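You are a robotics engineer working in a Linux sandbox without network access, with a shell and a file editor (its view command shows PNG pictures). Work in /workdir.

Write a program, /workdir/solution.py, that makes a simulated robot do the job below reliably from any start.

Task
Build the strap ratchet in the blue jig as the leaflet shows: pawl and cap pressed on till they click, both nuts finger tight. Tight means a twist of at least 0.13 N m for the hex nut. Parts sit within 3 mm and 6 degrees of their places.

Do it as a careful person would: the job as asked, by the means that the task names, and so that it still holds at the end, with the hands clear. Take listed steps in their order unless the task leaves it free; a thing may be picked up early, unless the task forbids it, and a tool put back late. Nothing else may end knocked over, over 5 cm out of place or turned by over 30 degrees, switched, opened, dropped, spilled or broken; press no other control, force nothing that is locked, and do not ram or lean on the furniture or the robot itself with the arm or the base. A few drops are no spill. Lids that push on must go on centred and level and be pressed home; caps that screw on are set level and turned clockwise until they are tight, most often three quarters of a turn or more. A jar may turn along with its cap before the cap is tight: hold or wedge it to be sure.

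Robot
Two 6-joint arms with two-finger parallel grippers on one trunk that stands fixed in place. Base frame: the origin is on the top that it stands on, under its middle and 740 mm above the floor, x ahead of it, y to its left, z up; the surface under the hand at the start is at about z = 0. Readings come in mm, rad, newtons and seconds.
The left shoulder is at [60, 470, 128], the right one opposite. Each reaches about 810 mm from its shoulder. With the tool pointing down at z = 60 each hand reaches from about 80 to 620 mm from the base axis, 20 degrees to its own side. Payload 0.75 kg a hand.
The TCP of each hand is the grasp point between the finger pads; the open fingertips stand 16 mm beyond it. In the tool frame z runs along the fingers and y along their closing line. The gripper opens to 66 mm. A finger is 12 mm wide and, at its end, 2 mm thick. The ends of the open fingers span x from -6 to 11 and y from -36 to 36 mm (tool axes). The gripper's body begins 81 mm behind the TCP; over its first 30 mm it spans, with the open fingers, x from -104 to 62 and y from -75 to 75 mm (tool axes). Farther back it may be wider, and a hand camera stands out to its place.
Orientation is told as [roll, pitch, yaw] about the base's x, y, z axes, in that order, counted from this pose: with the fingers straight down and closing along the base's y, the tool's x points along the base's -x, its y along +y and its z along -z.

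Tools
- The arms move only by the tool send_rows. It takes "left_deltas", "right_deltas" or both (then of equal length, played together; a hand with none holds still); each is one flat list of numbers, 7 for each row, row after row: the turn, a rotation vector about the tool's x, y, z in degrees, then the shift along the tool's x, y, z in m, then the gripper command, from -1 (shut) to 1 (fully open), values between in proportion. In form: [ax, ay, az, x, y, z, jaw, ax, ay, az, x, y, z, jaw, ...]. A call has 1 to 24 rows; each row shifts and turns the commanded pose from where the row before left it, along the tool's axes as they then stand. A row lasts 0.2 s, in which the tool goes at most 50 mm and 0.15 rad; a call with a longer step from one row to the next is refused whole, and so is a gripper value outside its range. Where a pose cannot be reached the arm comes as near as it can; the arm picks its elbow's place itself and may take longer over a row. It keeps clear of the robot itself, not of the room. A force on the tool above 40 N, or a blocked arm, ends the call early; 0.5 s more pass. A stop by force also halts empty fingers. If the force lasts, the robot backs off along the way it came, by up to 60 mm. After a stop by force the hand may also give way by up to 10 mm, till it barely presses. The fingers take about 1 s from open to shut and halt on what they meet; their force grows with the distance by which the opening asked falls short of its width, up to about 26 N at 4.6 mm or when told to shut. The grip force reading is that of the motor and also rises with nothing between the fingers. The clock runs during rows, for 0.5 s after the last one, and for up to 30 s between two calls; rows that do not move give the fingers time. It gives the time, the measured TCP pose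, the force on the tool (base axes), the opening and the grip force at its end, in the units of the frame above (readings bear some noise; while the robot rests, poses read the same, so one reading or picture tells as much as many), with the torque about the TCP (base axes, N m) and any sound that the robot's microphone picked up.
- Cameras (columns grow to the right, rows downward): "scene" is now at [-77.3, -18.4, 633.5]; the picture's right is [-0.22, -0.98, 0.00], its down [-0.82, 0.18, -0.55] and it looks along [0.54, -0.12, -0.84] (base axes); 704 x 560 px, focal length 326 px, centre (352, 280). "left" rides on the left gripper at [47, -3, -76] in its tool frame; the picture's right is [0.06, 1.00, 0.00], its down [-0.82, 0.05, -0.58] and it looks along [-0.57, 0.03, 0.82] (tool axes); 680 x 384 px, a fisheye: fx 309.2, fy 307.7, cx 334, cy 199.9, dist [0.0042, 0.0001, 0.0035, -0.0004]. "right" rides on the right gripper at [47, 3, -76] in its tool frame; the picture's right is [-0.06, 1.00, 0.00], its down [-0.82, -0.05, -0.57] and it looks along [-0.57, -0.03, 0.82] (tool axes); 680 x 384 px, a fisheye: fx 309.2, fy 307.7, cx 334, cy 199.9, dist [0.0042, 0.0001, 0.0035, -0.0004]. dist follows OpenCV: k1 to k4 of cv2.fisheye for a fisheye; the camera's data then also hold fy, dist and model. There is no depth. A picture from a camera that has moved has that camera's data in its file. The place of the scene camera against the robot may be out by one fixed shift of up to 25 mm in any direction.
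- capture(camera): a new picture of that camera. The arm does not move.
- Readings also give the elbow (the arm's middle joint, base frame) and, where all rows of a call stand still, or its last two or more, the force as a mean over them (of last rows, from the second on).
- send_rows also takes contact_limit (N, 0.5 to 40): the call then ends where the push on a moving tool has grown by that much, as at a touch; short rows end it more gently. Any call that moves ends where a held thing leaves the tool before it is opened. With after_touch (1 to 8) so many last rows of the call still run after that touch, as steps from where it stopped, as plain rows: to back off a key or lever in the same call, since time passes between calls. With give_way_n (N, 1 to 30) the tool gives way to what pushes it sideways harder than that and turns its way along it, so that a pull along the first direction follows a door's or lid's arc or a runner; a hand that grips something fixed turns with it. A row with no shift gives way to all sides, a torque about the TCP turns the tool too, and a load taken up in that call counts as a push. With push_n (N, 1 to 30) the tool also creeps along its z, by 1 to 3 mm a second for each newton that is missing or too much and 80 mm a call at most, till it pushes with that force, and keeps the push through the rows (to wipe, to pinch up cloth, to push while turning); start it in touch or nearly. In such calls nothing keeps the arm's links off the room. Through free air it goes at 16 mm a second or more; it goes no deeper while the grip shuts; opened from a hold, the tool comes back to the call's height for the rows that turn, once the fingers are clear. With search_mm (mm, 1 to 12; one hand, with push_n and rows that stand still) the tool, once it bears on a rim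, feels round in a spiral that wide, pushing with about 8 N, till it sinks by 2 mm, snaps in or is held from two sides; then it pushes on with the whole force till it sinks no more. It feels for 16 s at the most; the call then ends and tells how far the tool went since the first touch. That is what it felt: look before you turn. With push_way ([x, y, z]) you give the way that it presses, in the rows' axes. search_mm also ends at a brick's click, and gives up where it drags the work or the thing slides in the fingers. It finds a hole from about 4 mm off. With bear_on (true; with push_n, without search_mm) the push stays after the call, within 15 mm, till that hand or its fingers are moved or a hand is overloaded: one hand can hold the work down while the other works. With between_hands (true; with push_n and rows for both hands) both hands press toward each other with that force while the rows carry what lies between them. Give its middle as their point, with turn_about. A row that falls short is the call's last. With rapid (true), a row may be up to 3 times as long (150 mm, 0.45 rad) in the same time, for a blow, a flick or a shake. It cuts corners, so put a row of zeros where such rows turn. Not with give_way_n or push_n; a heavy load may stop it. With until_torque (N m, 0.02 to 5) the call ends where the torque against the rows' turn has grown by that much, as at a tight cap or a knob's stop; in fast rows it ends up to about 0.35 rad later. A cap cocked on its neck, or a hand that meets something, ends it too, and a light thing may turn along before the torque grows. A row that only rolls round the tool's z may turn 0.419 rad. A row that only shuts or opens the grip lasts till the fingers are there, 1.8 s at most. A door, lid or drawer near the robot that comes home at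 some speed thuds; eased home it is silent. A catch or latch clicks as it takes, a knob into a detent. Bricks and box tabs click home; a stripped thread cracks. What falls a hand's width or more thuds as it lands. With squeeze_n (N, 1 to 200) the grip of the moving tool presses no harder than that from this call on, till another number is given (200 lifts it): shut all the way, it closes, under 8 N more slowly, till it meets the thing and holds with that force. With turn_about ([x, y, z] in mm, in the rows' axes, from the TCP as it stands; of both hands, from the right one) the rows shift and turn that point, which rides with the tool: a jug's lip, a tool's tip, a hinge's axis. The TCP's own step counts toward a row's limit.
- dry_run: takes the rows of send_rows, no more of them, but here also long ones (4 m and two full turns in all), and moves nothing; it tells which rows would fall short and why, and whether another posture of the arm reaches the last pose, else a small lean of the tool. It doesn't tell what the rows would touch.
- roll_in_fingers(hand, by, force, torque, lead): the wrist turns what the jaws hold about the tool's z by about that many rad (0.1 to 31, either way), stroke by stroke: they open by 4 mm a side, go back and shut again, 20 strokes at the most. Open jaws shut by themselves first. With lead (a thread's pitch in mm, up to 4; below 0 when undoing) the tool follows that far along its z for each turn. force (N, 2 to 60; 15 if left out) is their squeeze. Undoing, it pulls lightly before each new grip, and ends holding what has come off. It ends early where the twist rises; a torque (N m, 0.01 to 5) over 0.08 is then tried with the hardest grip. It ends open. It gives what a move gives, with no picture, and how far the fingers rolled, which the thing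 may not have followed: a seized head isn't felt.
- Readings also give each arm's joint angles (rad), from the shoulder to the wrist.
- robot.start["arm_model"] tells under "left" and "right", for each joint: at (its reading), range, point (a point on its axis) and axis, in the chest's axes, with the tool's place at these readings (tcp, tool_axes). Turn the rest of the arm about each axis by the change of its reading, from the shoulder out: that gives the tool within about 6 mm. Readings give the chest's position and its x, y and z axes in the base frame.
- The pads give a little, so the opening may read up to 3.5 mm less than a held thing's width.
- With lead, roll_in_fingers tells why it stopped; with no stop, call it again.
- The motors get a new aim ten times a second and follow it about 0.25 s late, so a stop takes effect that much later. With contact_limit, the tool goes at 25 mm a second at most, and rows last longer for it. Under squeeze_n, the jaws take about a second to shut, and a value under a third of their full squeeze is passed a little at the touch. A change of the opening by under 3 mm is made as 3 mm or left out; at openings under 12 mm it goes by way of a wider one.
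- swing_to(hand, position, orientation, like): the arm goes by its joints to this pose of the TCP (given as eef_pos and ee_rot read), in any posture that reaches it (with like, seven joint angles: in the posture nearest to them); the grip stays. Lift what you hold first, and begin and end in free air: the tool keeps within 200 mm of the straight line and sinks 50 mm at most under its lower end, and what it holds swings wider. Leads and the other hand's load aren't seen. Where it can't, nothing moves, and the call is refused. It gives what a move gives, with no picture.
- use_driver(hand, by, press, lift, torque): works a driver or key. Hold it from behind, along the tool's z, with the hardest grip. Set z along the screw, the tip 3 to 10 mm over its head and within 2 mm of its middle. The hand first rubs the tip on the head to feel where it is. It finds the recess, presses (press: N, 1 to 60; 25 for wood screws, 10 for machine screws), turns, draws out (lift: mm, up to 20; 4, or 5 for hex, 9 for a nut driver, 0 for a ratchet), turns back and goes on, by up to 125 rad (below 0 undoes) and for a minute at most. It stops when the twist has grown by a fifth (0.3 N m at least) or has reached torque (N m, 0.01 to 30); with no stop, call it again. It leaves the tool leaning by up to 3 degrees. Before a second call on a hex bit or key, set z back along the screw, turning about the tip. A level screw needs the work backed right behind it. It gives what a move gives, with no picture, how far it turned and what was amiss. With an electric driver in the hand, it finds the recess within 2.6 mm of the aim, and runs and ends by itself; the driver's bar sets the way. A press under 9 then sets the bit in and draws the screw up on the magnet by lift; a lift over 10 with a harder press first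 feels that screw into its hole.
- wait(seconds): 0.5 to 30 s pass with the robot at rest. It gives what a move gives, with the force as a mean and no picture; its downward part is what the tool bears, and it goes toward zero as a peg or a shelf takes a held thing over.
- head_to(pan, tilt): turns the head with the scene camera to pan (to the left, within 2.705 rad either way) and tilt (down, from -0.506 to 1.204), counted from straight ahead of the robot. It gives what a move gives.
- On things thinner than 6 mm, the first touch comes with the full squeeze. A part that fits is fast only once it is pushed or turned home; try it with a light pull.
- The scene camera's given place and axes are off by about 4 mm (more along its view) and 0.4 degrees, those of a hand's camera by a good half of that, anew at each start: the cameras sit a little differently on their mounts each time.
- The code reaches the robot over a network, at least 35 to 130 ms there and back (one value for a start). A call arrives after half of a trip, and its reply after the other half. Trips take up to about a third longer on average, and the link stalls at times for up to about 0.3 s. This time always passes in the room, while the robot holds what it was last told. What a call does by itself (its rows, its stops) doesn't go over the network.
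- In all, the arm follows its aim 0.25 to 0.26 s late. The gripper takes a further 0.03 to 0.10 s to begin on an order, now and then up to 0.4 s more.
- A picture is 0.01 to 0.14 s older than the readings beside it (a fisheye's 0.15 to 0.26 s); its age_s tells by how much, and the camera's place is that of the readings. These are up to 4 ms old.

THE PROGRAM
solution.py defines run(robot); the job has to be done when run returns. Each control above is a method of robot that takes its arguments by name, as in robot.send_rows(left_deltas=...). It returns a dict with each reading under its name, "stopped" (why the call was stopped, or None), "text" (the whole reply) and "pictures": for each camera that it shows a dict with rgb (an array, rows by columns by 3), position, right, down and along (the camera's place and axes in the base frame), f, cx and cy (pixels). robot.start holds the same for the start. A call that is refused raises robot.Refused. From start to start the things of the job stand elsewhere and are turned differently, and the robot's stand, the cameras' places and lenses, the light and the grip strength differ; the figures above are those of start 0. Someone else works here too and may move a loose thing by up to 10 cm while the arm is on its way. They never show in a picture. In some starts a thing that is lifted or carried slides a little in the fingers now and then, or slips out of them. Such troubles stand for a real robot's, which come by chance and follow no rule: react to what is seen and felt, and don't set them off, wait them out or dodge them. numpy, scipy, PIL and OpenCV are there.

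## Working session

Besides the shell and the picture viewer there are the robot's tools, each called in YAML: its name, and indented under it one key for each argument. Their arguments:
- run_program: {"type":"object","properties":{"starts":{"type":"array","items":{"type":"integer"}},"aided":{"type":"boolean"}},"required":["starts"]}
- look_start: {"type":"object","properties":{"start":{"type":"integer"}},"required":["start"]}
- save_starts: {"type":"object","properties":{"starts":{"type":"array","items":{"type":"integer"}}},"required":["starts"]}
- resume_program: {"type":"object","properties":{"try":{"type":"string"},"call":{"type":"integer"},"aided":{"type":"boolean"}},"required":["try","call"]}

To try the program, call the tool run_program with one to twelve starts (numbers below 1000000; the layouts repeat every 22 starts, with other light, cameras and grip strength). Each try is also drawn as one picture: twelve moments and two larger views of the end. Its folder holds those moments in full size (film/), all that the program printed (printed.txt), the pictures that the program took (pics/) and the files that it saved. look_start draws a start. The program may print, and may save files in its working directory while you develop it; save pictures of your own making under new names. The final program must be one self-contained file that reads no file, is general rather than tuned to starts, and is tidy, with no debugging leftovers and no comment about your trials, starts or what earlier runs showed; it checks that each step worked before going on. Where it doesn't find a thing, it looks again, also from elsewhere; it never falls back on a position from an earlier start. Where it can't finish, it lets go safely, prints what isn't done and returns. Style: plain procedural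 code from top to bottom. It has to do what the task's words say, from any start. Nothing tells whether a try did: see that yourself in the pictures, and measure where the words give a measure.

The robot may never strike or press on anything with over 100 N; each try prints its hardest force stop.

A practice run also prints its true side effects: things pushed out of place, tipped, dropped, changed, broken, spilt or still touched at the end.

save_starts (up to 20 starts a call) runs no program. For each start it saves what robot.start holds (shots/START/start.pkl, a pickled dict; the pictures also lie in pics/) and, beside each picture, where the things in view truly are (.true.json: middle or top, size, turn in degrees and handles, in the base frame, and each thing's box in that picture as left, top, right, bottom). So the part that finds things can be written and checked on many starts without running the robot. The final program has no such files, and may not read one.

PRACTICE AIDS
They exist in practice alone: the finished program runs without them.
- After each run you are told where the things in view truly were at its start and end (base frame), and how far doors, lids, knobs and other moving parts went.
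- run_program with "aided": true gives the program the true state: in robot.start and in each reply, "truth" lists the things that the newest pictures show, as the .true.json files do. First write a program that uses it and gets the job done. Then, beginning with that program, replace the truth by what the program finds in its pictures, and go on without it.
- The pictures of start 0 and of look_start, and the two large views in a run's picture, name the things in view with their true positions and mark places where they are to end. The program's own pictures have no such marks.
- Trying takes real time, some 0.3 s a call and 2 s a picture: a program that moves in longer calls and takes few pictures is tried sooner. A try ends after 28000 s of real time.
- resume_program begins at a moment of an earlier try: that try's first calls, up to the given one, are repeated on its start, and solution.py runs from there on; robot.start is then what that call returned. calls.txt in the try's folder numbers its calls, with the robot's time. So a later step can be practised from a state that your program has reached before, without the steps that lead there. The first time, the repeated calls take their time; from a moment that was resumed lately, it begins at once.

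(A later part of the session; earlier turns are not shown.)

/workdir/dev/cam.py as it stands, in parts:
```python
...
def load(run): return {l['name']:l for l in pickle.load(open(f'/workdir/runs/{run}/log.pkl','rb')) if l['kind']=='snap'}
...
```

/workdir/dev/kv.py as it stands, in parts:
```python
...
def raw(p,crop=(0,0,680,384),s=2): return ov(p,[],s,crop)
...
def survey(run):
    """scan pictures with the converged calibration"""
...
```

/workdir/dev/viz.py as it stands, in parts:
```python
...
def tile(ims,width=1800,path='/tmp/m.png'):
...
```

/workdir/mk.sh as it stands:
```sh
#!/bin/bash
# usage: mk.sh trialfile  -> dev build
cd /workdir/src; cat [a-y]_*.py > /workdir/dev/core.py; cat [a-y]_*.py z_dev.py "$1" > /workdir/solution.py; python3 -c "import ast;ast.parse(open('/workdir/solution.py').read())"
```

```bash
cd /workdir && cat src/d_look.py
```

```text
# ---------------------------------------------------------------- measuring

def look(arm):
    """A new picture of the hand's camera, with the camera's pose and the fingers that hide a part of it."""
    time.sleep(0.15)
    picture = prepare(robot.capture(camera=arm.hand)["pictures"][arm.hand])
    return dict(picture, eye=tool(arm) @ arm.mount, cover=fingers(inv(arm.mount), arm.opening))


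def before_camera(picture, things):
    return picture["cover"] + [(part, inv(picture["eye"]) @ T) for part, T in things]


def measure(picture, part, T, doubt, others=(), reaches=(5, 3, 2), start=None):
    """Fits a part that is expected at T. Returns its pose, the covariance and the share of its edges found."""
    view = inv(picture["eye"])
    fit, covariance, found = refine(picture, part, view @ (T if start is None else start),
                                    before_camera(picture, others), view @ T, doubt, reaches)
    return picture["eye"] @ fit, covariance, found


def gradients(picture):
    """The products of the picture's slopes, from which the contrast across any direction follows."""
    if "slopes" not in picture:
        soft = cv2.GaussianBlur(picture["tones"], (0, 0), 1.2)
        gx, gy = (cv2.Sobel(soft, cv2.CV_32F, *order) / 8 for order in ((1, 0), (0, 1)))
        picture["slopes"] = np.dstack([(gx * gx).sum(2), 2 * (gx * gy).sum(2), (gy * gy).sum(2)])
    return picture["slopes"]


def search(picture, part, guesses, reach, others=()):
    """Slides each guess over the picture by up to `reach` pixels. Returns scores and poses, the best first."""
    steps = np.arange(-reach, reach + 1, 2.0)
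    slides = np.array(list(product(steps, steps)))
    cover, results = before_camera(picture, others), []
    for guess in guesses:
        T = inv(picture["eye"]) @ guess
        points, tangents = visible_edges(picture, part, T, cover)
        if len(points) < 8:
            continue
        some = np.linspace(0, len(points) - 1, min(len(points), 130)).astype(int)
        uv, n, lengths = project_edges(picture, T, points[some], tangents[some])
        slopes = sample(gradients(picture), uv + slides[:, None])
        contrast = np.sqrt(np.einsum("ijk,jk->ij", slopes, np.c_[n[:, 0] ** 2, n.prod(1), n[:, 1] ** 2]).clip(0))
        scores = contrast / (contrast + 0.03) @ lengths / lengths.sum()
        middle = apply(T, points.mean(0))
        ways = np.cross(unit(middle), [X, Y])
        rates = pixels(picture, middle + np.cross(ways, middle) * 1e-3) - pixels(picture, middle)
        turn = np.linalg.solve(rates.T * 1e3, slides[scores.argmax()]) @ ways
        results.append((scores.max(), picture["eye"] @ pose(turn=turn) @ T))
    return sorted(results, key=lambda result: -result[0])


def nearer(picture, T, middle, factor):
    """The pose with its point `middle` at another distance from the camera."""
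    return moved(T, (apply(T, middle) - picture["eye"][:3, 3]) * (factor - 1))


# ---------------------------------------------------------------- calibration

def overview():
    """Finds the blue jig and the leaflet's page with the scene camera, to within some centimetres."""
    for pan, tilt in ((0, 1.0), (0.3, 0.9), (-0.3, 0.9)):
        robot.head_to(pan=pan, tilt=tilt)
        time.sleep(0.2)
        picture = prepare(robot.capture(camera="scene")["pictures"]["scene"])
        keep("scene", dict(picture, eye=camera_pose(picture)))  #D
        cell.jig = cell.jig_guess = jig_in_scene(picture)
        if cell.jig is not None:
            cell.furniture.append((LEAFLET, leaflet_in_scene(picture)))
            return
    raise Trouble("the jig is not in sight")


def scene_values(picture, image, points):
    return sample(image, pixels(picture, apply(inv(camera_pose(picture)), points)))


def jig_in_scene(picture):
    grid = np.stack(np.meshgrid(np.arange(100, 560, 2.0), np.arange(-400, 400, 2.0), 12.0), -1)[:, :, 0]
    red, green, blue = np.moveaxis(scene_values(picture, picture["rgb"], grid).astype(float), -1, 0)
    count, labels = cv2.connectedComponents(((blue > 1.2 * red) & (blue > 1.05 * green)).astype(np.uint8))
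    for k in range(1, count):
        middle, sides, angle = cv2.minAreaRect(grid[labels == k][:, :2].astype(np.float32))
        if 240 < max(sides) < 330 and 55 < min(sides) < 130:
            yaw = wrap(np.radians(angle + 90 * (sides[1] > sides[0])) + np.pi / 2, np.pi) - np.pi / 2
            return flat(*middle, 0, yaw) @ pose(-7 * X)
    return None


def leaflet_in_scene(picture):
    """The pose at which the page is white inside its border and not outside of it."""
    tones = cv2.GaussianBlur(picture["tones"], (0, 0), 1.5)
    paper = (tones[..., 0] - 2.5 * np.abs(tones[..., 1])).clip(0.3, 1.2)
    inner, outer = (loop(np.array([(-210, -97, 0), (210, -97, 0), (210, 37, 265), (-210, 37, 265)])
                         + k * np.array([(1, 0.45, 0.9), (-1, 0.45, 0.9), (-1, -0.45, -0.9), (1, -0.45, -0.9)]))[::9, :3]
                    for k in (7, -7))
    places = np.array(list(product(range(420, 800, 6), range(-400, 400, 6), [0])))
    best = (-np.inf, None)
    for yaw in np.radians(np.arange(-114, -65, 3)):
        inside, outside = (scene_values(picture, paper, places[:, None] + apply(flat(0, 0, 0, yaw), points)).mean(1)
                           for points in (inner, outer))
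        k = np.argmax(inside - outside)
        best = max(best, ((inside - outside)[k], flat(*places[k], yaw)), key=lambda result: result[0])
    return best[1]


def viewpoint(arm, point, yaw, distance, lean=0.0, aside=0.0, slant=0.3):
    """A tool pose from which the camera sees the point at this distance, `slant` rad off the tool's axis, swung
    toward the shoulder as far as the arm and the furniture ask; None if there is none."""
    R = Rotation.from_euler("xyz", (aside, -lean, yaw)).as_matrix() @ DOWN
    wish = pose(point - R @ (arm.mount[:3, 3] + distance * np.array([-np.sin(slant), 0, np.cos(slant)])), R)
    for swing in np.arange(0, 0.8, 0.1):
        T = raised(arm, about(point, swing * np.cross(unit((point - arm.shoulder) * [1, 1, 0]), Z)) @ wish, 150)
        if strain(arm, T) < np.inf and leeway(arm, [T], 40)[0] > 30:
            return T
    return None


def bearing(arm, point):
    return np.arctan2(*(point - arm.shoulder)[1::-1])


def find_mount(arm, pictures):
    """Finds the camera's place on the gripper from the open fingertips."""
    tips, told, results = fingertips_shape(arm.opening), inv(arm.told_mount), []
    for picture in pictures:
        picture = dict(picture, eye=np.eye(4), cover=[])
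        guess = search(picture, tips, [moved(told, k * Z) for k in (-6, -3, 0, 3, 6)], 22)[0][1]
        guess = pose(guess[:3, 3], told[:3, :3])
        fit, _, found = measure(picture, tips, told, spread(3.5, 0.003), reaches=(6, 4, 2), start=guess)
        results.append((found, six(inv(told) @ fit)))
    fit = np.median([fit for found, fit in results if found >= np.median([r[0] for r in results])], 0)
    arm.tip_mount = arm.mount = inv(told @ pose(fit[:3], fit[3:]))


def fit_arms():
    """Fits the joints' offsets, the cameras' mounts and the jig's pose to all the sightings of the jig."""
    doubts = np.r_[25, 25, 3, 0.1, np.tile([0.015] * 3 + [0.04] * 3 + [0.5] * 3 + [0.003] * 3, 2)]

    def unpack(u):
        v = u * doubts
        cell.jig = flat(*(cell.jig_guess[:3, 3] + v[:3]), yaw_of(cell.jig_guess) + v[3])
        for arm, w in zip(arms.values(), v[4:].reshape(2, 12)):
            arm.offsets, arm.mount = w[:6], getattr(arm, "tip_mount", arm.told_mount) @ pose(w[6:9], w[9:])

    def misses(u):
        unpack(u)
        return np.concatenate([u] + [
            weight @ six(inv(forward(arms[hand], q + arms[hand].offsets) @ arms[hand].mount @ seen) @ cell.jig)
            for hand, q, seen, weight in cell.sightings])

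    unpack(least_squares(misses, np.zeros(len(doubts)), loss="soft_l1", f_scale=2, ftol=1e-4).x)


def sight_jig(arm, picture, sure):
    """Adds the jig's pose in this picture to the sightings."""
    turns, factors = ((0,), (1,)) if sure else (np.arange(-3, 4) * 0.03, (0.93, 0.965, 1, 1.035, 1.07))
    fits = []
    for way in (0,) if cell.sightings else HALF_TURNS:
        guesses = [nearer(picture, cell.jig @ about(7 * X, (a + way) * Z), 15 * Z, k) for a in turns for k in factors]
        fits += [measure(picture, JIG, T, spread(20, 0.15), reaches=(7, 5, 3, 2))
                 for _, T in search(picture, JIG, guesses, 30 if sure else 64)[:3]]
    T, covariance, found = max(fits, key=lambda fit: fit[2], default=(None, None, 0))
    say("sight", arm.hand, np.array([fit[2] for fit in fits])); keep("sight", picture)  #D
    if found > 0.6:
        if T[:3, 0] @ cell.jig_guess[:3, 0] < 0:
            cell.jig_guess = cell.jig_guess @ about(7 * X, np.pi * Z)
        weight = np.linalg.cholesky(np.linalg.inv(covariance + spread(0.5, 0.003))).T
        cell.sightings.append((arm.hand, joints(arm, arm.told), inv(picture["eye"]) @ T, weight))
        fit_arms()
    return found > 0.6


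def calibrate(arm):
    """Looks at the jig from several sides to learn the arm's offsets."""
    pictures, seen = [], 0
    for yaw, lean, aside, distance in ((0, 0, 0, 290), (0.9, 0.2, 0, 240), (0.3, -0.15, 0.3, 220), (-0.9, 0.2, 0, 240),
                                       (-0.3, 0.5, -0.3, 220), (0, 0.1, 0, 200)):
        middle = apply(cell.jig, (7, 0, 15))
        T = viewpoint(arm, middle, bearing(arm, middle) / 2 + yaw, distance, lean, aside)
        if T is not None:
            travel(arm, T)
            pictures.append(look(arm))
            seen += sight_jig(arm, pictures[-1], seen > 1)
    if seen < 3:
        raise Trouble(f"the {arm.hand} camera does not find the jig")
    find_mount(arm, pictures)
    fit_arms()


def scan(arm):
    """Pictures of all the table within the arm's reach."""
    pictures = []
    for far, angle in ((590, 50), (470, 68), (340, 82), (210, 70), (340, 35), (470, 33), (590, 25), (590, 0), (470, -5),
                       (340, -12), (210, 0)):
        heading = -arm.side * np.radians(angle)
        T = viewpoint(arm, apply(flat(*arm.shoulder[:2], 0, heading), far * X), heading, 340, 0.2, slant=0.25)
        if T is not None:
            travel(arm, T)
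            pictures.append(look(arm))
            keep("scan", pictures[-1])  #D
    return pictures
```

```bash
cd /workdir && cat src/f_plan.py src/g_hand.py src/z_dev.py
```

```text
# ---------------------------------------------------------------- choosing a grasp

LEANS = (0, 0.17, -0.17, 0.35, -0.35, 0.52, -0.52)

# Per part: the point between the pads, the height of the fingertips, the width there and the tool's turns on the part.
GRASPS = {
    "spool": ((0, 0, 36), 24, 22, [a for a in ANY_TURN if abs(np.sin(a)) < 0.8]),
    "lower handle arm": ((115, 0, 28), 16, 12, [a for a in ANY_TURN if abs(np.sin(a)) > 0.9]),
    "wheel": ((0, 0, 2), -3.5, 49, [a + np.pi / 14 for a in np.arange(14) * np.pi / 7]),
    "lower frame plate": ((24, 0, 46), 34, 34, HALF_TURNS),
    "grip": ((0, 0, 30), 18, 28, ANY_TURN),
    "sleeve": ((0, 0, 28), 16, 19, ANY_TURN),
    "upper frame plate": ((46, 0, 2), -4, 37, HALF_TURNS),
    "upper handle arm": ((52, 0, 2), -4, 36, HALF_TURNS),
    "cap": ((0, 0, 7), 2.5, 31, ANY_TURN),
    "pawl": ((0, 0, 7), 2.5, 18, [a + b - 0.35 for a in HALF_TURNS for b in (0, 0.3, -0.3, 0.6, -0.6)]),
    "nut": ((0, 0, 7), 2.5, 19, np.arange(6) * np.pi / 3),
}
PAD_X, TIP_Z = 3.8, 15.8


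def grasp_pose(point, tips, turn, lean, pad=PAD_X):
    """The tool's pose that has the point between the pads and the lowest corner of the fingertips at this height."""
    G = pose(point, turn * Z) @ pose(turn=-lean * Y) @ pose(turn=DOWN)
    depth = TIP_Z - (point[2] - tips - 5.2 * abs(np.sin(lean))) / np.cos(lean)
    return G @ pose((-pad, 0, -depth))


def passable(arm, T):
    """Whether the arm keeps clear of its own base round this pose."""
    if joints(arm, T)[2] < 2.3:
        return True
    T = moved(T, 4 * unit((arm.shoulder - T[:3, 3]) * [1, 1, 0]) - 5 * Z)
    over, there = (joints(arm, U) - arm.offsets for U in (raised(arm, T, 200), T))
    aims = [forward(arm, q) for q in [*np.linspace(joints(arm, arm.aim), over, 6)[1:], there]]
    return not any("fall short" in key for key in robot.dry_run(**rows_for(arm, arm.aim, aims)))


def obstacles(without=None):
    return cell.furniture + [(cell.assembly, cell.jig)] + [(p.shape, p.pose) for p in cell.loose if p is not without]


def room(T, opening, things, rise=60):
    """How far the gripper stays from the things on its way straight down to T."""
    points = apply(T, gripper_points(opening))
    return clearance(np.vstack([points + z * Z for z in np.linspace(0, rise, 4)]), things, 12)


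def grasps(part, leans):
    """The tool's poses on the part, and what each costs by its lean."""
    point, tips, _, turns = GRASPS[part.name]
    tips, pad = max(tips, 0.5 - part.pose[2, 3]), 0 if part.name == "nut" else PAD_X
    return (np.array([grasp_pose(point, tips, turn, lean, pad) for turn, lean in product(turns, leans)]),
            2.5 * np.abs(np.tile(leans, len(turns))))


def effort(arm, places, holds, rise):
    """The strain of coming down on each of the places (rows) with each of the grasps (columns)."""
    T = np.array(places)[:, None] @ holds
    return strain(arm, T) + strain(arm, moved(T, rise * Z))


def plan(part, places, rise, leans, dues=0.0):
    """The best way to take the part to one of the places, each with its due, from `rise` above: arm, grasp and
    place, or None."""
    (holds, costs), hands, width = grasps(part, leans), list(arms.values()), GRASPS[part.name][2]
    costs = np.array([costs + effort(arm, [part.pose], holds, 35) + effort(arm, places, holds, rise)
                      + np.reshape(dues, (-1, 1)) for arm in hands])
    things, best, rooms = obstacles(part), (np.inf, None), {}
    for h, p, g in zip(*np.unravel_index(np.argsort(costs, None), costs.shape)):
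        arm, P, G = hands[h], places[p], holds[g]
        if costs[h, p, g] >= best[0]:
            break
        if (h, g) not in rooms:
            gap = room(part.pose @ G, min(width + 14, OPEN), things)
            rooms[h, g] = gap if gap > 1 and passable(arm, part.pose @ G) else 0
        if rooms[h, g] and costs[h, p, g] + 6 / rooms[h, g] - 0.5 < best[0]:
            gap = min(rooms[h, g], 3 + room(P @ G, min(width + 8, OPEN), things, rise))
            if gap > 1 and costs[h, p, g] + 6 / gap - 0.5 < best[0] and passable(arm, P @ G):
                best = (costs[h, p, g] + 6 / gap - 0.5, (arm, G, P))
    return best[1]


def plan_relay(part, places, rise, leans):
    """The best way to stand the part on a free spot of the table, from where it can go on to one of the places."""
    things, outline, spots, dues = obstacles(part), skin(part.shape, 12), [], []
    holds, costs = grasps(part, leans)
    onward = [(arm, costs + effort(arm, places, holds, rise).min(0)) for arm in arms.values()]
    for x, y in product(range(160, 480, 35), range(-315, 316, 35)):
        turned = [flat(x, y, 0, yaw) for yaw in ANY_TURN[::2]]
        due = np.min([(cost + effort(arm, turned, holds, 35)).min(1) for arm, cost in onward], 0)
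        for P, cost in zip(turned, due):
            gap = clearance(apply(P, outline), things, 60) if cost < np.inf else 0
            if gap > 20:
                spots.append(P)
                dues.append(cost + 40 / gap + size(P[:3, 3] - part.pose[:3, 3]) / 500)
    return plan(part, spots, 25, LEANS, dues) if spots else None


# ---------------------------------------------------------------- taking and setting down

def held_pose(arm):
    return tool(arm) @ arm.grasp


def see_part(picture, part, reach=30):
    """Measures a loose part anew. Returns the share of its edges found."""
    others = [(p.shape, p.pose) for p in cell.loose if p is not part]
    guesses = search(picture, part.shape, [part.pose @ pose(turn=a * Z) for a in (0, -0.06, 0.06)], reach, others)
    fits = [measure(picture, part.shape, part.pose, spread([8, 8, 1.5], [0.005, 0.005, 0.3]), others, (7, 5, 3, 2),
                    levelled(T)) for _, T in guesses[:2]]
    T, _, found = max(fits, key=lambda fit: fit[2])
    say("seen", part.name, "found %.2f" % found, six(inv(part.pose) @ T) * DEG); keep("seen " + part.name, picture, T=T, name=part.name)  #D
    part.pose = levelled(T)
    return found


def see_held(arm, picture):
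    """Measures how the part sits in the fingers. Returns the share of its edges found."""
    T, pads, others = held_pose(arm), inv(arm.grasp) @ pose((PAD_X, 0, 10)), [(cell.assembly, cell.jig)]
    doubt = restate(spread([1.5, 0.7, 1.5], [0.02, 0.05, 0.04]), pads)
    best = measure(picture, arm.held.shape, T, doubt, others, (8, 5, 3, 2))
    if best[2] < 0.75:
        wide = restate(spread([3, 1, 3], [0.08, 0.15, 0.1]), pads)
        guesses = [T @ pads @ pose((0, 0, z), (a, b, 0)) @ inv(pads)
                   for z in (0, -4) for a in (0, -0.08, 0.08) for b in (0, -0.08, 0.08, -0.16, 0.16)]
        fits = [measure(picture, arm.held.shape, T, wide, others, (8, 5, 3, 2), guess) for guess in guesses]
        best = max(fits + [best], key=lambda fit: fit[2] + 0.05 * (fit is best))
    say("  held found %.2f" % best[2], six(inv(T @ pads) @ best[0] @ pads) * DEG, "sd", np.sqrt(np.diag(best[1])) * DEG, "w", arm.opening); keep("hand " + arm.held.name, picture, T=best[0], name=arm.held.name)  #D
    arm.grasp = inv(tool(arm)) @ best[0]
    return best[2]


def see_jig(arm, picture, key):
    """The jig's pose in this picture, made level about the point `key` in the jig's axes."""
    others = [(arm.held.shape, held_pose(arm))] if arm.held else []
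    T, _, found = measure(picture, cell.assembly, cell.jig, restate(spread(1.5, 0.005), pose(key)), others, (6, 4, 2))
    J = moved(levelled(T), apply(T, key) - apply(levelled(T), key))
    say("  jig found %.2f" % found, six(inv(cell.jig) @ J) * DEG); keep("jig", picture, T=T, shape=cell.assembly)  #D
    return J


def take(arm, part, G):
    width, point = GRASPS[part.name][2], np.array([PAD_X, 0, 10])
    arm.jaw = OPEN
    travel(arm, raised(arm, moved(part.pose @ G, max(55, part.shape["corners"][:, 2].max() - G[2, 3] + 35) * Z), 0))
    see_part(look(arm), part)
    T = part.pose @ G
    arm.jaw = min(width + 14, OPEN)
    glide(arm, raised(arm, T, tool(arm)[2, 3] - 12), moved(T, 8 * Z))
    for _ in range(6):
        off = apply(tool(arm), point) - apply(T, point)
        say("   ", err(arm, T, point), "lag %.1f" % lag(arm))  #D
        if off[2] < 1.3 and (size(off[:2]) < 1.2 or off[2] < -0.5) or lag(arm) > 10:
            break
        steer(arm, moved(T, np.clip(off[2] - 4, 0, 5) * Z), point)
    set_jaw(arm, 0)
    arm.grasp, arm.held = inv(tool(arm)) @ part.pose, part
    arm.grasp = moved(arm.grasp, -apply(arm.grasp, GRASPS[part.name][0])[1] * Y)
    cell.loose.remove(part)
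    say("closed", arm.opening, cell.reply[arm.hand + "_gripper_force"], err(arm, T, point))  #D
    rise(arm, 35)
    see_held(arm, look(arm))


def above(arm, target):
    """How far the held part is above its target."""
    return held_pose(arm)[2, 3] - target[2, 3]


def lead(arm, target, up, gain=0.7):
    """One move of the held part toward the place `up` above its target."""
    steer(arm, moved(target, up * Z) @ inv(arm.grasp), arm.grasp[:3, 3], gain)
    status(arm, target, "   lead %.0f" % up)  #D


def sink(arm, target, to, step=3.0):
    """Lowers the held part till it is `to` above its target or bears on something. Returns whether it got there."""
    free = max(lag(arm), 2)
    while above(arm, target) > to:
        before = above(arm, target)
        depth = min(step, before - to + 2)
        shift(arm, -depth * Z, 8)
        status(arm, target, "   down")  #D
        if before - above(arm, target) > max(0.6 * depth, depth - 4):
            free = max(lag(arm), 2)
        elif lag(arm) - free > (2 if above(arm, target) < 1.5 else 4.5):
            return False
    return True


def let_go(arm, extra=10):
    part, arm.held = arm.held, None
    part.pose = levelled(held_pose(arm))
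    set_jaw(arm, arm.opening + extra)
    return part


def push(arm, force):
    """Bears straight down with this force for a moment."""
    down = [float(value) for value in -goal(arm)[2, :3]]
    take_in(robot.send_rows(**rows_for(arm, arm.aim, [arm.aim] * 7), push_n=force, push_way=down))
    arm.aim = arm.told


# ================================================================ DEV ONLY
import pickle as _pk, os as _os, time as _time
np.set_printoptions(precision=2, suppress=True, linewidth=200)
DEG = np.array([1, 1, 1, 57.3, 57.3, 57.3])
LOG = []


class Logged:
    def __init__(s, r):
        s.r = r; s.start = r.start; s.Refused = r.Refused; s.n = 0; s.truth = r.start.get("truth"); s.clock = r.start["clock"]
        LOG.append(("start", {}, r.start))

    def __getattr__(s, name):
        def call(**k):
            reply = getattr(s.r, name)(**k)
            s.n += 1
            LOG.append((name, k, reply))
            if reply.get("truth"): s.truth = reply["truth"]
            s.clock = reply.get("clock", s.clock)
            if name != "dry_run" and (reply.get("stopped") or any("reach" in key for key in reply)):
                print("   !!", s.n, name, reply.get("stopped"), [(key, reply[key]) for key in reply if "reach" in key])
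            for key in reply:
                if "sound" in key or "hear" in key: print("   SOUND", s.n, key, reply[key])
            return reply
        return call


def say(*a):
    print("[%d %.0fs]" % (robot.n, robot.clock), *a)


def checkpoint(name):
    _pk.dump(dict(arms=arms, cell=cell, n=robot.n), open("ck_%s.pkl" % name, "wb"))
    say("checkpoint", name)


def restore(path):
    d = _pk.load(open(path, "rb")); arms.update(d["arms"]); cell.__dict__.update(d["cell"].__dict__); robot.n = d["n"]


def keep(tag, picture, **k):
    LOG.append(("keep", tag, dict({a: b for a, b in picture.items() if a not in ("tones", "slopes", "cover", "paints")}, n=robot.n,
                                  arms=_pk.loads(_pk.dumps(arms)), **k)))


def run(real):
    global robot
    import sys
    robot = Logged(real); out = sys.stdout; sys.stdout = open("log.txt", "w", buffering=1); t0 = _time.time()
    try:
        trial()
    except Exception:
        import traceback; print(traceback.format_exc())
    say("end", "wall %.0f cpu %.0f" % (_time.time() - t0, _time.process_time()))
    sys.stdout = out; print(open("log.txt").read()[-150:])
    _pk.dump(LOG, open("log.pkl", "wb"))
```

```bash
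cd /workdir && cat trials/lib.py; for t in 5 10 11 12; do echo "#### t$t"; cat trials/t$t.py; done
```

```text
FULL = {"spool": "slotted spool", "wheel": "toothed wheel", "grip": "handle grip", "sleeve": "spacer sleeve", "cap": "spool cap", "pawl": "locking pawl", "nut": "hex nut"}
NAMES = [("spool", 0), ("sleeve", 0), ("grip", 0), ("pawl", 0), ("cap", 0), ("nut", 0), ("nut", 1), ("wheel", 0), ("wheel", 1), ("lower handle arm", 0), ("lower frame plate", 0), ("upper frame plate", 0), ("upper handle arm", 0)]


def truth_pose(name, k=0):
    t = [t for t in cell.truth if t["name"] == FULL.get(name, name)][k]
    yaw = np.radians(t["yaw"]) + np.pi * ("frame" in name) + np.pi / 6 * (name == "nut")
    c = SHAPES[name]["corners"]; mid = (c.min(0) + c.max(0)) / 2
    return flat(*t["centre"], yaw) @ pose(-mid)


def err(arm, T, p=np.zeros(3)):
    return np.r_[apply(tool(arm), p) - apply(T, p), turn_of(tool(arm) @ inv(T)) * 57.3]


def truth_things(start):
    import json
    cell.truth = json.load(open(f"/workdir/shots/{start}/pics/000_scene.true.json"))["things"]
    t = [t for t in cell.truth if t["name"] == "leaflet"][0]
    cell.loose = [SimpleNamespace(name=n, shape=SHAPES[n], pose=truth_pose(n, k)) for n, k in NAMES]
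    cell.furniture = [(LEAFLET, flat(*t["centre"][:2], 0, np.radians(t["yaw"])))]
    cell.built = []; cell.assembly = JIG


def status(arm, target, tag):
    say(tag, six(inv(target) @ held_pose(arm)) * DEG, "pull", (goal(arm)[:3, 3] - tool(arm)[:3, 3]).round(1))


def hover(arm, place, entry, far=True):
    """entry: how far above its place the part meets its seat"""
    key = apply(place, entry * Z)
    target = cell.jig @ place
    (travel if far else glide)(arm, moved(target, (entry + 15) * Z) @ inv(arm.grasp)); status(arm, target, "arrived")
    for ups in ((12, 8), (5, 2.5)):
        pic = look(arm); see_held(arm, pic); target = see_jig(arm, pic, key) @ place
        for up in ups: lead(arm, target, entry + up)
    for _ in range(2):
        if size((held_pose(arm) - target)[:2, 3]) > 0.9 and above(arm, target) > entry: lead(arm, target, above(arm, target) - 0.4)
    return target


def tip_in(arm, place, far=True):
    inward = unit((arm.shoulder - cell.jig[:3, 3]) * [1, 1, 0])
    tilt = 0.13 * np.cross(Z, inward)
    aslant = moved(place @ pose(turn=tilt @ (cell.jig @ place)[:3, :3]), -1.5 * inward @ cell.jig[:3, :3])
    start = hover(arm, aslant, 10, far)
    target = start @ inv(aslant) @ place
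    for _ in range(3):
        if above(arm, start) > 10.8 and lag(arm) < 8: lead(arm, start, 10.3)
    shift(arm, 2.5 * Z, rest=0)
    for _ in range(2):
        if (held_pose(arm) - target)[:3, 3] @ inward < -0.6: lead(arm, moved(start, 2.2 * inward), above(arm, start), 1.0)
    if sink(arm, target, 4.5):
        q = joints(arm, about(held_pose(arm)[:3, 3], -tilt) @ goal(arm)) + [0, 0, -0.012, 0, 0.005, 0]
        send(arm, [forward(arm, joints(arm, goal(arm)) + [0, 0, -0.012, 0, 0.005, 0])], 0)
        send(arm, thinned([goal(arm), forward(arm, q)], 1) if 0 else [forward(arm, k) for k in np.linspace(joints(arm, goal(arm)), q, 6)]); status(arm, target, "straight")
    return target


def see_built(arm, part, place):
    """measures the part on the assembly"""
    top = max(part.shape["corners"][:, 2].max() + place[2, 3] + 25, 150)
    rise(arm, top - tool(arm)[2, 3]); set_jaw(arm, OPEN)
    pic = look(arm)
    J, _, f0 = measure(pic, cell.assembly, cell.jig, spread(1.2, 0.004), [(part.shape, cell.jig @ place)], (6, 4, 2))
    F, cov, found = measure(pic, part.shape, J @ place, spread([0.7, 0.7, 2], [0.004, 0.004, 0.04]), [(cell.assembly, J)], (6, 4, 2))
    say("built", part.name, "found %.2f %.2f" % (f0, found), six(inv(J @ place) @ F) * DEG, "sd", np.sqrt(np.diag(cov)) * DEG); keep("built " + part.name, pic, T=F, name=part.name)
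    U = levelled(inv(J) @ F); U[2, 3] = place[2, 3]
    cell.built.append((part.shape, U)); cell.assembly = joined([(JIG, np.eye(4))] + cell.built)




def use(arm):
    for other in arms.values():
        if other is not arm and tool(other)[1, 3] * other.side < 560: park(other)


def fetch(name, k, place, turns, entry, leans=LEANS, spot=None):
    part = [p for p in cell.loose if p.name == name][k]
    places = [cell.jig @ place @ pose(turn=a * Z) for a in turns]
    t0 = time.process_time()
    way = plan(part, places, entry + 22, leans)
    if not way:
        arm, G, P = plan_relay(part, places, entry + 22, leans)
        say("relay", part.name, arm.hand, "tilt %.0f" % (180 - 57.3 * tilt_of(G)), six(P) * DEG, time.process_time() - t0)
        use(arm); take(arm, part, G)
        travel(arm, moved(P, 12 * Z) @ inv(arm.grasp)); lead(arm, P, 5); sink(arm, P, -3)
        let_go(arm); part.pose[2, 3] = 0; cell.loose.append(part)
        rise(arm, 110)
        way = plan(part, places, entry + 22, leans)
    arm, G, P = way
    say("=====", name, arm.hand, "tilt %.0f" % (180 - 57.3 * tilt_of(G)), "turn %.0f" % (57.3 * yaw_of(G @ pose(turn=DOWN))), joints(arm, P @ G))
    use(arm); take(arm, part, G)
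    return arm, inv(cell.jig) @ P


def fit(name, k, place, turns, entry, **kw):
    arm, place = fetch(name, k, place, turns, entry, **kw)
    cell.place = place; checkpoint("held_" + name.replace(" ", "_") + str(len(cell.built)))
    put(arm, place, entry)


def put(arm, place, entry):
    name = arm.held.name
    target = tip_in(arm, place) if name == "spool" else hover(arm, place, entry)
    if not sink(arm, target, entry - 5):
        see_held(arm, look(arm)); status(arm, target, "stalled"); cell.target = target; checkpoint("stall"); raise Trouble("stalled")
    sink(arm, target, 12, 25); sink(arm, target, -2)
    see_held(arm, look(arm)); status(arm, target, "end")
    if above(arm, target) > (5 if name == "spool" else 2.5):
        cell.target = target; checkpoint("stall"); raise Trouble("stalled low")
    see_built(arm, let_go(arm), place); checkpoint("built_" + name.replace(" ", "_") + str(len(cell.built)))


STEPS = [
    lambda: fit("spool", 0, flat(0, 0, 14, 0), HALF_TURNS, 9.5),
    lambda: fit("lower handle arm", 0, flat(0, 0, 24, 0), (0,), 88, spot=(170, 60)),
    lambda: fit("wheel", 0, flat(0, 0, 28, 0), HALF_TURNS, 84),
    lambda: fit("lower frame plate", 0, flat(0, 0, 32, np.pi), (0,), 80),
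    lambda: fit("grip", 0, moved(flat(0, 0, 4, 0), apply(cell.built[1][1], 115 * X)), ANY_TURN, 89),
    lambda: fit("sleeve", 0, moved(flat(0, 0, 4, 0), apply(cell.built[3][1], 100 * X)), ANY_TURN, 72),
    lambda: fit("upper frame plate", 0, moved(cell.built[3][1], 58 * Z), (0,), 22),
    lambda: fit("wheel", 0, flat(*cell.built[0][1][:2, 3], 94, yaw_of(cell.built[0][1])), HALF_TURNS, 18),
    lambda: fit("upper handle arm", 0, moved(cell.built[1][1], 74 * Z), (0,), 19),
]


def rough_jig(p):
    xs, ys = np.arange(100, 520, 2.), np.arange(-400, 400, 2.)
    P = np.stack(np.meshgrid(xs, ys, [12.], indexing="ij"), -1)[:, :, 0]
    im = sample(p["rgb"], pixels(p, apply(inv(camera_pose(p)), P))).astype(float)
    m = ((im[..., 2] > 1.3 * im[..., 0]) & (im[..., 2] > im[..., 1] * 1.1) & (im[..., 1] > im[..., 0] * 1.1)).astype("uint8")
    n, l, st, ce = cv2.connectedComponentsWithStats(m); k = 1 + np.argmax(st[1:, 4])
    c = cv2.minAreaRect(P[l == k][:, :2].astype("f"))[0]
    return flat(c[0], c[1] + 7, 0, -np.pi / 2)




def brief(reply):
    print({k: v for k, v in reply.items() if k not in ("text", "pictures", "truth") and not any(w in k for w in ("chest", "head ", "elbow", "joint", "eef", "ee_rot"))})
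#### t5


def clip_on(name, place, turns, entry):
    arm, place = fetch(name, 0, place, turns, entry)
    cell.place = place; checkpoint("held_" + name)
    target = hover(arm, place, entry)
    sink(arm, target, -2)
    see_held(arm, look(arm)); status(arm, target, "end"); cell.target = target; checkpoint("set_" + name)
    part = let_go(arm); rise(arm, 30); keep("after", look(arm))
    top = apply(part.pose, 13 * Z)
    set_jaw(arm, 0)
    T = tool(arm); T = moved(T, top - apply(T, (PAD_X, 0, TIP_Z))); p = np.array([PAD_X, 0, TIP_Z])
    glide(arm, moved(T, 12 * Z))
    for up in (8, 4, 1, -1):
        steer(arm, moved(T, up * Z), p); say("   ", err(arm, T, p), "lag %.1f" % lag(arm), arm.force)
    for f in (5, 10, 15, 20, 25, 30):
        press(arm, f); say("  press", f, err(arm, T, p), "pull", (goal(arm) - tool(arm))[:3, 3], arm.force, [k for k in cell.reply if "sound" in k])
        if "click" in cell.reply["text"]: print(cell.reply["text"][-300:]); break
    see_built(arm, part, place); checkpoint("built_" + name)


def trial():
    restore("/workdir/runs/027_start17/ck_built_upper_handle_arm9.pkl")
    clip_on("cap", flat(0, 0, 102, 0), ANY_TURN, 10)
    clip_on("pawl", flat(*apply(cell.built[6][1], (55, -4, 4)), 0), (0,), 10)
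#### t10


def roll(arm, by, down=0.0, step=0.3, **options):
    n = int(abs(by) / step) + 1
    start = goal(arm)
    return send(arm, [moved(start, -down * k / n * Z) @ pose(turn=by * k / n * Z) for k in range(1, n + 1)], **options)


def tell(arm, target, tag):
    r = cell.reply; h = arm.hand
    say(tag, "tips", apply(inv(target) @ tool(arm), (0, 0, TIP_Z)), "tilt %.1f" % (180 - 57.3 * tilt_of(tool(arm))), "dq", ((joints(arm, arm.told) - joints(arm, arm.aim)) * 1000).round(), "q5 %.2f" % joints(arm, arm.told)[5], "w", arm.opening, r[h + "_gripper_force"], "tq", r[h + "_wrist_torque"][2])


def see_nut(arm, target, height):
    pic = look(arm); keep("rolled", pic)
    yaw = yaw_of(tool(arm) @ pose(turn=DOWN))
    F, _, f = measure(pic, SHAPES["nut"], flat(*target[:2, 3], target[2, 3] + height, yaw), spread([1, 1, 1.5], [.02, .02, .1]), [(cell.assembly, cell.jig)], (7, 5, 3, 2))
    say("   nut %.2f" % f, six(inv(target) @ F)[:3], "expected %.1f" % height, "yaw to tool %.1f" % (57.3 * wrap(yaw_of(F) - yaw, np.pi / 3)))
    return F[2, 3] - target[2, 3] if f > 0.7 else height


def trial():
    restore("/workdir/runs/032_start17/ck_set_nut.pkl")
    arm = arms["right"]; target = cell.target
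    height = above(arm, target)
    tell(arm, target, "start")
    shift(arm, (lag(arm) - 3) * Z); tell(arm, target, "unloaded")
    for k in range(12):
        by = 2.6 - joints(arm, arm.aim)[5]
        height -= by * 1.75 / 6.28
        tips = apply(inv(target) @ tool(arm), (0, 0, TIP_Z))[2]
        ok = roll(arm, by, np.clip(tips - max(height, 0) - 4.5, 0, 2), until_torque=0.15); tell(arm, target, "turned")
        if not ok: break
        set_jaw(arm, 30, rest=0)
        roll(arm, -5 * np.pi / 3, step=0.41); tell(arm, target, "back")
        height = see_nut(arm, target, height)
        set_jaw(arm, 0, rest=0)
    checkpoint("seated")
    for k in range(16):
        roll(arm, 0.025); tell(arm, target, "ramp")
    checkpoint("ramped")
    for k in range(12):
        roll(arm, -0.025); tell(arm, target, "undo")
#### t11


def roll(arm, by, down=0.0, step=0.3, **options):
    n = int(abs(by) / step) + 1
    start = goal(arm)
    return send(arm, [moved(start, -down * k / n * Z) @ pose(turn=by * k / n * Z) for k in range(1, n + 1)], **options)


def tell(arm, target, tag):
    r = cell.reply; h = arm.hand
    say(tag, "tips", apply(inv(target) @ tool(arm), (0, 0, TIP_Z)), "tilt %.1f" % (180 - 57.3 * tilt_of(tool(arm))), "dq", ((joints(arm, arm.told) - joints(arm, arm.aim)) * 1000).round(), "q5 %.2f" % joints(arm, arm.told)[5], "w", arm.opening, r[h + "_gripper_force"], "tq", r[h + "_wrist_torque"][2])


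def see_nut(arm, target, height):
    pic = look(arm); keep("rolled", pic)
    yaw = yaw_of(tool(arm) @ pose(turn=DOWN))
    F, _, f = measure(pic, SHAPES["nut"], flat(*target[:2, 3], target[2, 3] + height, yaw), spread([1, 1, 1.5], [.02, .02, .1]), [(cell.assembly, cell.jig)], (7, 5, 3, 2))
    say("   nut %.2f" % f, six(inv(target) @ F)[:3], "expected %.1f" % height, "yaw to tool %.1f" % (57.3 * wrap(yaw_of(F) - yaw, np.pi / 3)))
    return F[2, 3] - target[2, 3] if f > 0.7 else height


def trial():
    restore("/workdir/runs/034_start17/ck_seated.pkl")
    arm = arms["right"]; target = cell.target
    set_jaw(arm, 30)
    pic = look(arm); keep("rolled", pic)
    yaw = yaw_of(tool(arm) @ pose(turn=DOWN))
    fits = [measure(pic, SHAPES["nut"], flat(*target[:3, 3], yaw + a), spread([1, 1, 1], [.02, .02, .2]), [(cell.assembly, cell.jig)], (7, 5, 3, 2)) for a in (0, 0.3, -0.3)]
    F, _, f = max(fits, key=lambda x: x[2]); say("nut", f, six(inv(target) @ F)[:3], 57.3 * (yaw_of(F) - yaw))
    T = levelled(F) @ grasp_pose((0, 0, 7), 4, 0, 0); p = np.array([PAD_X, 0, 12])
    for _ in range(3):
        steer(arm, moved(T, (tool(arm) - T)[2, 3] * Z), p); say(err(arm, T, p))
    set_jaw(arm, 0); tell(arm, target, "shut")
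    for k in range(16):
        move(arm, goal(arm) @ about(PAD_X * X, 0.025 * Z)); tell(arm, target, "ramp")
    set_jaw(arm, 30); tell(arm, target, "open")
    pic = look(arm); keep("rolled", pic)
    F2, _, f = measure(pic, SHAPES["nut"], F @ pose(turn=-0.1 * Z), spread([1, 1, 1], [.02, .02, .2]), [(cell.assembly, cell.jig)], (7, 5, 3, 2))
    say("nut", f, six(inv(F) @ F2) * DEG)
#### t12


def trial():
    set_up(robot.start)
    for arm in arms.values(): park(arm)
    overview()
    say("jig", six(cell.jig) * DEG, "leaflet", six(cell.furniture[1][1]) * DEG)
    for arm in arms.values():
        calibrate(arm)
        say(arm.hand, len(cell.sightings), "offsets", arm.offsets * 57.3, "vs tips", six(inv(arm.tip_mount) @ arm.mount) * DEG, "jig", six(cell.jig) * DEG)
        park(arm)
    print("residual", np.array([six(inv(forward(arms[hand], q + arms[hand].offsets) @ arms[hand].mount @ seen) @ cell.jig) * DEG for hand, q, seen, w in cell.sightings]).std(0))
    checkpoint("cal")
    for arm in arms.values():
        say(len(scan(arm))); park(arm)
    checkpoint("scan")
```

```bash
cd /workdir && cat dev/kv.py dev/viz.py; ls runs | tail -12; ls runs/036_start0; python3 - <<'E'
import json
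d=json.load(open('/workdir/shots/15/pics/000_scene.true.json'))
print(json.dumps(d)[:3500])
E
```

```text
import sys,pickle,glob
sys.path.insert(0,'/workdir/dev')
import core
from core import *
import viz
np.set_printoptions(precision=2,suppress=True,linewidth=200)
DEG=np.array([1,1,1,57.3,57.3,57.3])
def rundir(n): return sorted(glob.glob(f'/workdir/runs/{n}*'))[-1]
def keeps(run):
    L=pickle.load(open(rundir(run)+'/log.pkl','rb')); out=[]
    for l in L:
        if l[0]=='keep':
            p=prepare(l[2]); p['tag']=l[1]
            a=[a for a in p['arms'].values() if size((tool(a)@a.mount)[:3,3]-p['eye'][:3,3])<1]
            p['arm']=a[0] if a else None
            p['cover']=fingers(inv(a[0].mount),a[0].opening) if a else []
            out.append(p)
    return out
def ov(p,things,s=3,crop=None,pad=20,label=None):
    im=viz.overlay(p,[(a,inv(p['eye'])@T) for a,T in things],p['cover'],s,crop,pad).copy()
    cv2.putText(im,label or f"{p.get('n')} {p.get('tag')}",(3,14),0,0.5,(255,255,0),1); return im
def raw(p,crop=(0,0,680,384),s=2): return ov(p,[],s,crop)
import json
FULL = {"spool": "slotted spool", "wheel": "toothed wheel", "grip": "handle grip", "sleeve": "spacer sleeve", "cap": "spool cap", "pawl": "locking pawl", "nut": "hex nut","board":"ratchet parts board","rest":"plate rest"}
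def truth(s,name): return [t for t in json.load(open(f'/workdir/shots/{s%22}/pics/000_scene.true.json'))['things'] if t['name']==FULL.get(name,name)]
def survey(run):
    """scan pictures with the converged calibration"""
    d=pickle.load(open(rundir(run)+'/ck_cal.pkl','rb')); K=[p for p in keeps(run) if p['tag'] in('scan','sight','scene')]
    arms.update(d['arms']); cell.__dict__.update(d['cell'].__dict__); fit_arms(); out=[]
    for p in K:
        if p['tag']=='scene': cell.scene=p; continue
        if p['arm'] is None: continue
        a=arms[p['arm'].hand]; a.told=p['arm'].told; p['eye']=tool(a)@a.mount; p['cover']=fingers(inv(a.mount),66); p['hand']=a.hand; out.append(p)
    return out
def around(p,P,r=40,s=4):
    u=pixels(p,apply(inv(p['eye']),P)).astype(int); return raw(p,(max(u[0]-r,0),max(u[1]-r,0),u[0]+r,u[1]+r),s)
def sees(p,P):
    c=apply(inv(p['eye']),np.array([P],float)); return in_picture(p,pixels(p,c),15)[0] and not hidden(c,np.zeros(3),p['cover'])[0]
from core import *
from PIL import Image
def overlay(pic,things,others=(),s=3,crop=None,pad=20):
    im=(255*(pic['rgb']/255.)**0.7).astype('uint8'); im=cv2.resize(im,None,fx=s,fy=s,interpolation=cv2.INTER_CUBIC); U=[]
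    for i,(part,T) in enumerate(things):
        p,t=visible_edges(pic,part,T,[x for j,x in enumerate(things) if j!=i]+list(others))
        if not len(p): continue
        uv=pixels(pic,apply(T,p)); U.append(uv)
        for u in (uv+0.5)*s-0.5: cv2.circle(im,tuple(int(round(x*8)) for x in u),8,[(0,255,0),(255,0,255),(0,255,255),(255,255,0),(255,60,60)][i%5],-1,cv2.LINE_AA,3)
    if crop is None and U:
        U=np.vstack(U); a=(U.min(0)-pad).clip(0).astype(int); b=(U.max(0)+pad).astype(int); crop=(a[0],a[1],b[0],b[1])
    return im[crop[1]*s:crop[3]*s,crop[0]*s:crop[2]*s] if crop else im
def tile(ims,width=1800,path='/tmp/m.png'):
    x=y=h=0;P=[]
    for im in ims:
        if x+im.shape[1]>width and x: x=0;y+=h;h=0
        P.append((x,y));x+=im.shape[1]+4;h=max(h,im.shape[0]+4)
    W=Image.new('RGB',(max(p[0]+im.shape[1] for p,im in zip(P,ims)),y+h))
    for p,im in zip(P,ims): W.paste(Image.fromarray(im),p)
    W.save(path)
030_start17
031_start17
032_start17
033_start17
034_start17
035_start17
036_start0
036_start1
036_start10
036_start15
036_start4
036_start8
calls.txt
ck_cal.pkl
ck_scan.pkl
film
film.png
log.pkl
log.txt
pics
printed.txt
solution.py
{"time_s": 0.0, "things": [{"name": "slotted spool", "centre": [60.0, -293.0, 49.0], "size": [30.0, 30.0, 98.0], "yaw": -33.0, "tilt": 0, "foot_top_z": [0.0, 98.0], "box": [462, 321, 492, 346]}, {"name": "lower handle arm", "centre": [366.0, 273.0, 67.0], "size": [150.0, 40.0, 93.0], "yaw": -89.0, "tilt": 0, "foot_top_z": [21.0, 114.0], "box": [191, 212, 252, 248]}, {"name": "toothed wheel", "centre": [292.0, -335.0, 23.0], "size": [49.0, 49.0, 4.0], "yaw": -80.0, "tilt": 0, "foot_top_z": [21.0, 25.0], "box": [453, 236, 473, 253]}, {"name": "lower frame plate", "centre": [292.0, 266.0, 59.0], "size": [136.0, 42.0, 76.0],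 "yaw": -89.0, "tilt": 0, "foot_top_z": [21.0, 97.0], "box": [180, 245, 250, 272]}, {"name": "spacer sleeve", "centre": [396.0, -33.0, 27.0], "size": [19.0, 19.0, 54.0], "yaw": -131.0, "tilt": 0, "foot_top_z": [0.0, 54.0], "box": [336, 210, 344, 229]}, {"name": "handle grip", "centre": [93.0, -137.0, 35.0], "size": [28.0, 28.0, 70.0], "yaw": -28.0, "tilt": 0, "foot_top_z": [0.0, 70.0], "box": [391, 315, 408, 337]}, {"name": "upper frame plate", "centre": [217.0, 265.0, 28.0], "size": [136.0, 42.0, 14.0], "yaw": -89.0, "tilt": 0, "foot_top_z": [21.0, 35.0], "box": [188, 282, 248, 301]}, {"name": "toothed wheel", "centre": [310.0, -433.0, 23.0], "size": [49.0, 49.0, 4.0], "yaw": -80.0, "tilt": 0, "foot_top_z": [21.0, 25.0], "box": [489, 227, 509, 244]}, {"name": "upper handle arm", "centre": [141.0, 269.0, 23.0], "size": [150.0, 40.0, 4.0], "yaw": -89.0, "tilt": 0, "foot_top_z": [21.0, 25.0], "box": [177, 314, 247, 335]}, {"name": "locking pawl", "centre": [413.0, -254.0, 5.0], "size": [40.0, 22.0, 13.0], "yaw": -13.0, "tilt": 90, "foot_top_z": [-15.0, 25.0], "box": [418, 207, 424, 219]}, {"name": "spool cap", "centre": [131.0, -18.0, 7.0], "size": [31.0, 31.0, 13.0], "yaw": 161.0, "tilt": 0, "foot_top_z": [0.0, 13.0], "box": [336, 312, 350, 326]}, {"name": "hex nut", "centre": [271.0, -239.0, 6.0], "size": [19.0, 22.0, 12.0], "yaw": 129.0, "tilt": 0, "foot_top_z": [0.0, 12.0], "box": [421, 254, 430, 263]}, {"name": "hex nut", "centre": [22.0, -174.0, 6.0], "size": [19.0, 22.0, 12.0], "yaw": -160.0, "tilt": 0, "foot_top_z": [0.0, 12.0], "box": [414, 356, 425, 367]}, {"name": "leaflet", "centre": [569.0, 45.0, 133.0], "size": [420.0, 193.0, 265.0], "yaw": -89.0, "tilt": 0, "foot_top_z": [0.0, 265.0], "box": [209, 66, 387, 212]}, {"name": "plate rest", "centre": [256.0, 269.0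, 11.0], "size": [180.0, 300.0, 21.0], "yaw": -89.0, "tilt": 0, "foot_top_z": [0.0, 21.0], "box": [173, 225, 261, 346]}, {"name": "ratchet parts board", "centre": [302.0, -394.0, 14.0], "size": [210.0, 250.0, 27.0], "yaw": -80.0, "tilt": 0, "foot_top_z": [0.0, 27.0], "box": [426, 198, 545, 297]}]}
```

```bash
cd /workdir/dev && cat > v1.py <<'E'
from kv import *
P=survey('036_start15')
print(len(P),[ (p['tag'],p['hand']) for p in P])
ims=[cv2.resize(raw(p,s=1),None,fx=0.66,fy=0.66,interpolation=cv2.INTER_AREA) for p in P if p['tag']=='scan']
viz.tile(ims,1830)
E
cd /workdir && cat trials/lib.py trials/t12.py > /tmp/t.py && ./mk.sh /tmp/t.py && cd dev && time python3 v1.py
```

```text
34 [('sight', 'left'), ('sight', 'left'), ('sight', 'left'), ('sight', 'left'), ('sight', 'left'), ('sight', 'left'), ('sight', 'right'), ('sight', 'right'), ('sight', 'right'), ('sight', 'right'), ('sight', 'right'), ('sight', 'right'), ('scan', 'left'), ('scan', 'left'), ('scan', 'left'), ('scan', 'left'), ('scan', 'left'), ('scan', 'left'), ('scan', 'left'), ('scan', 'left'), ('scan', 'left'), ('scan', 'left'), ('scan', 'left'), ('scan', 'right'), ('scan', 'right'), ('scan', 'right'), ('scan', 'right'), ('scan', 'right'), ('scan', 'right'), ('scan', 'right'), ('scan', 'right'), ('scan', 'right'), ('scan', 'right'), ('scan', 'right')]
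real	0m3.192s
user	0m3.145s
sys	0m0.195s
```

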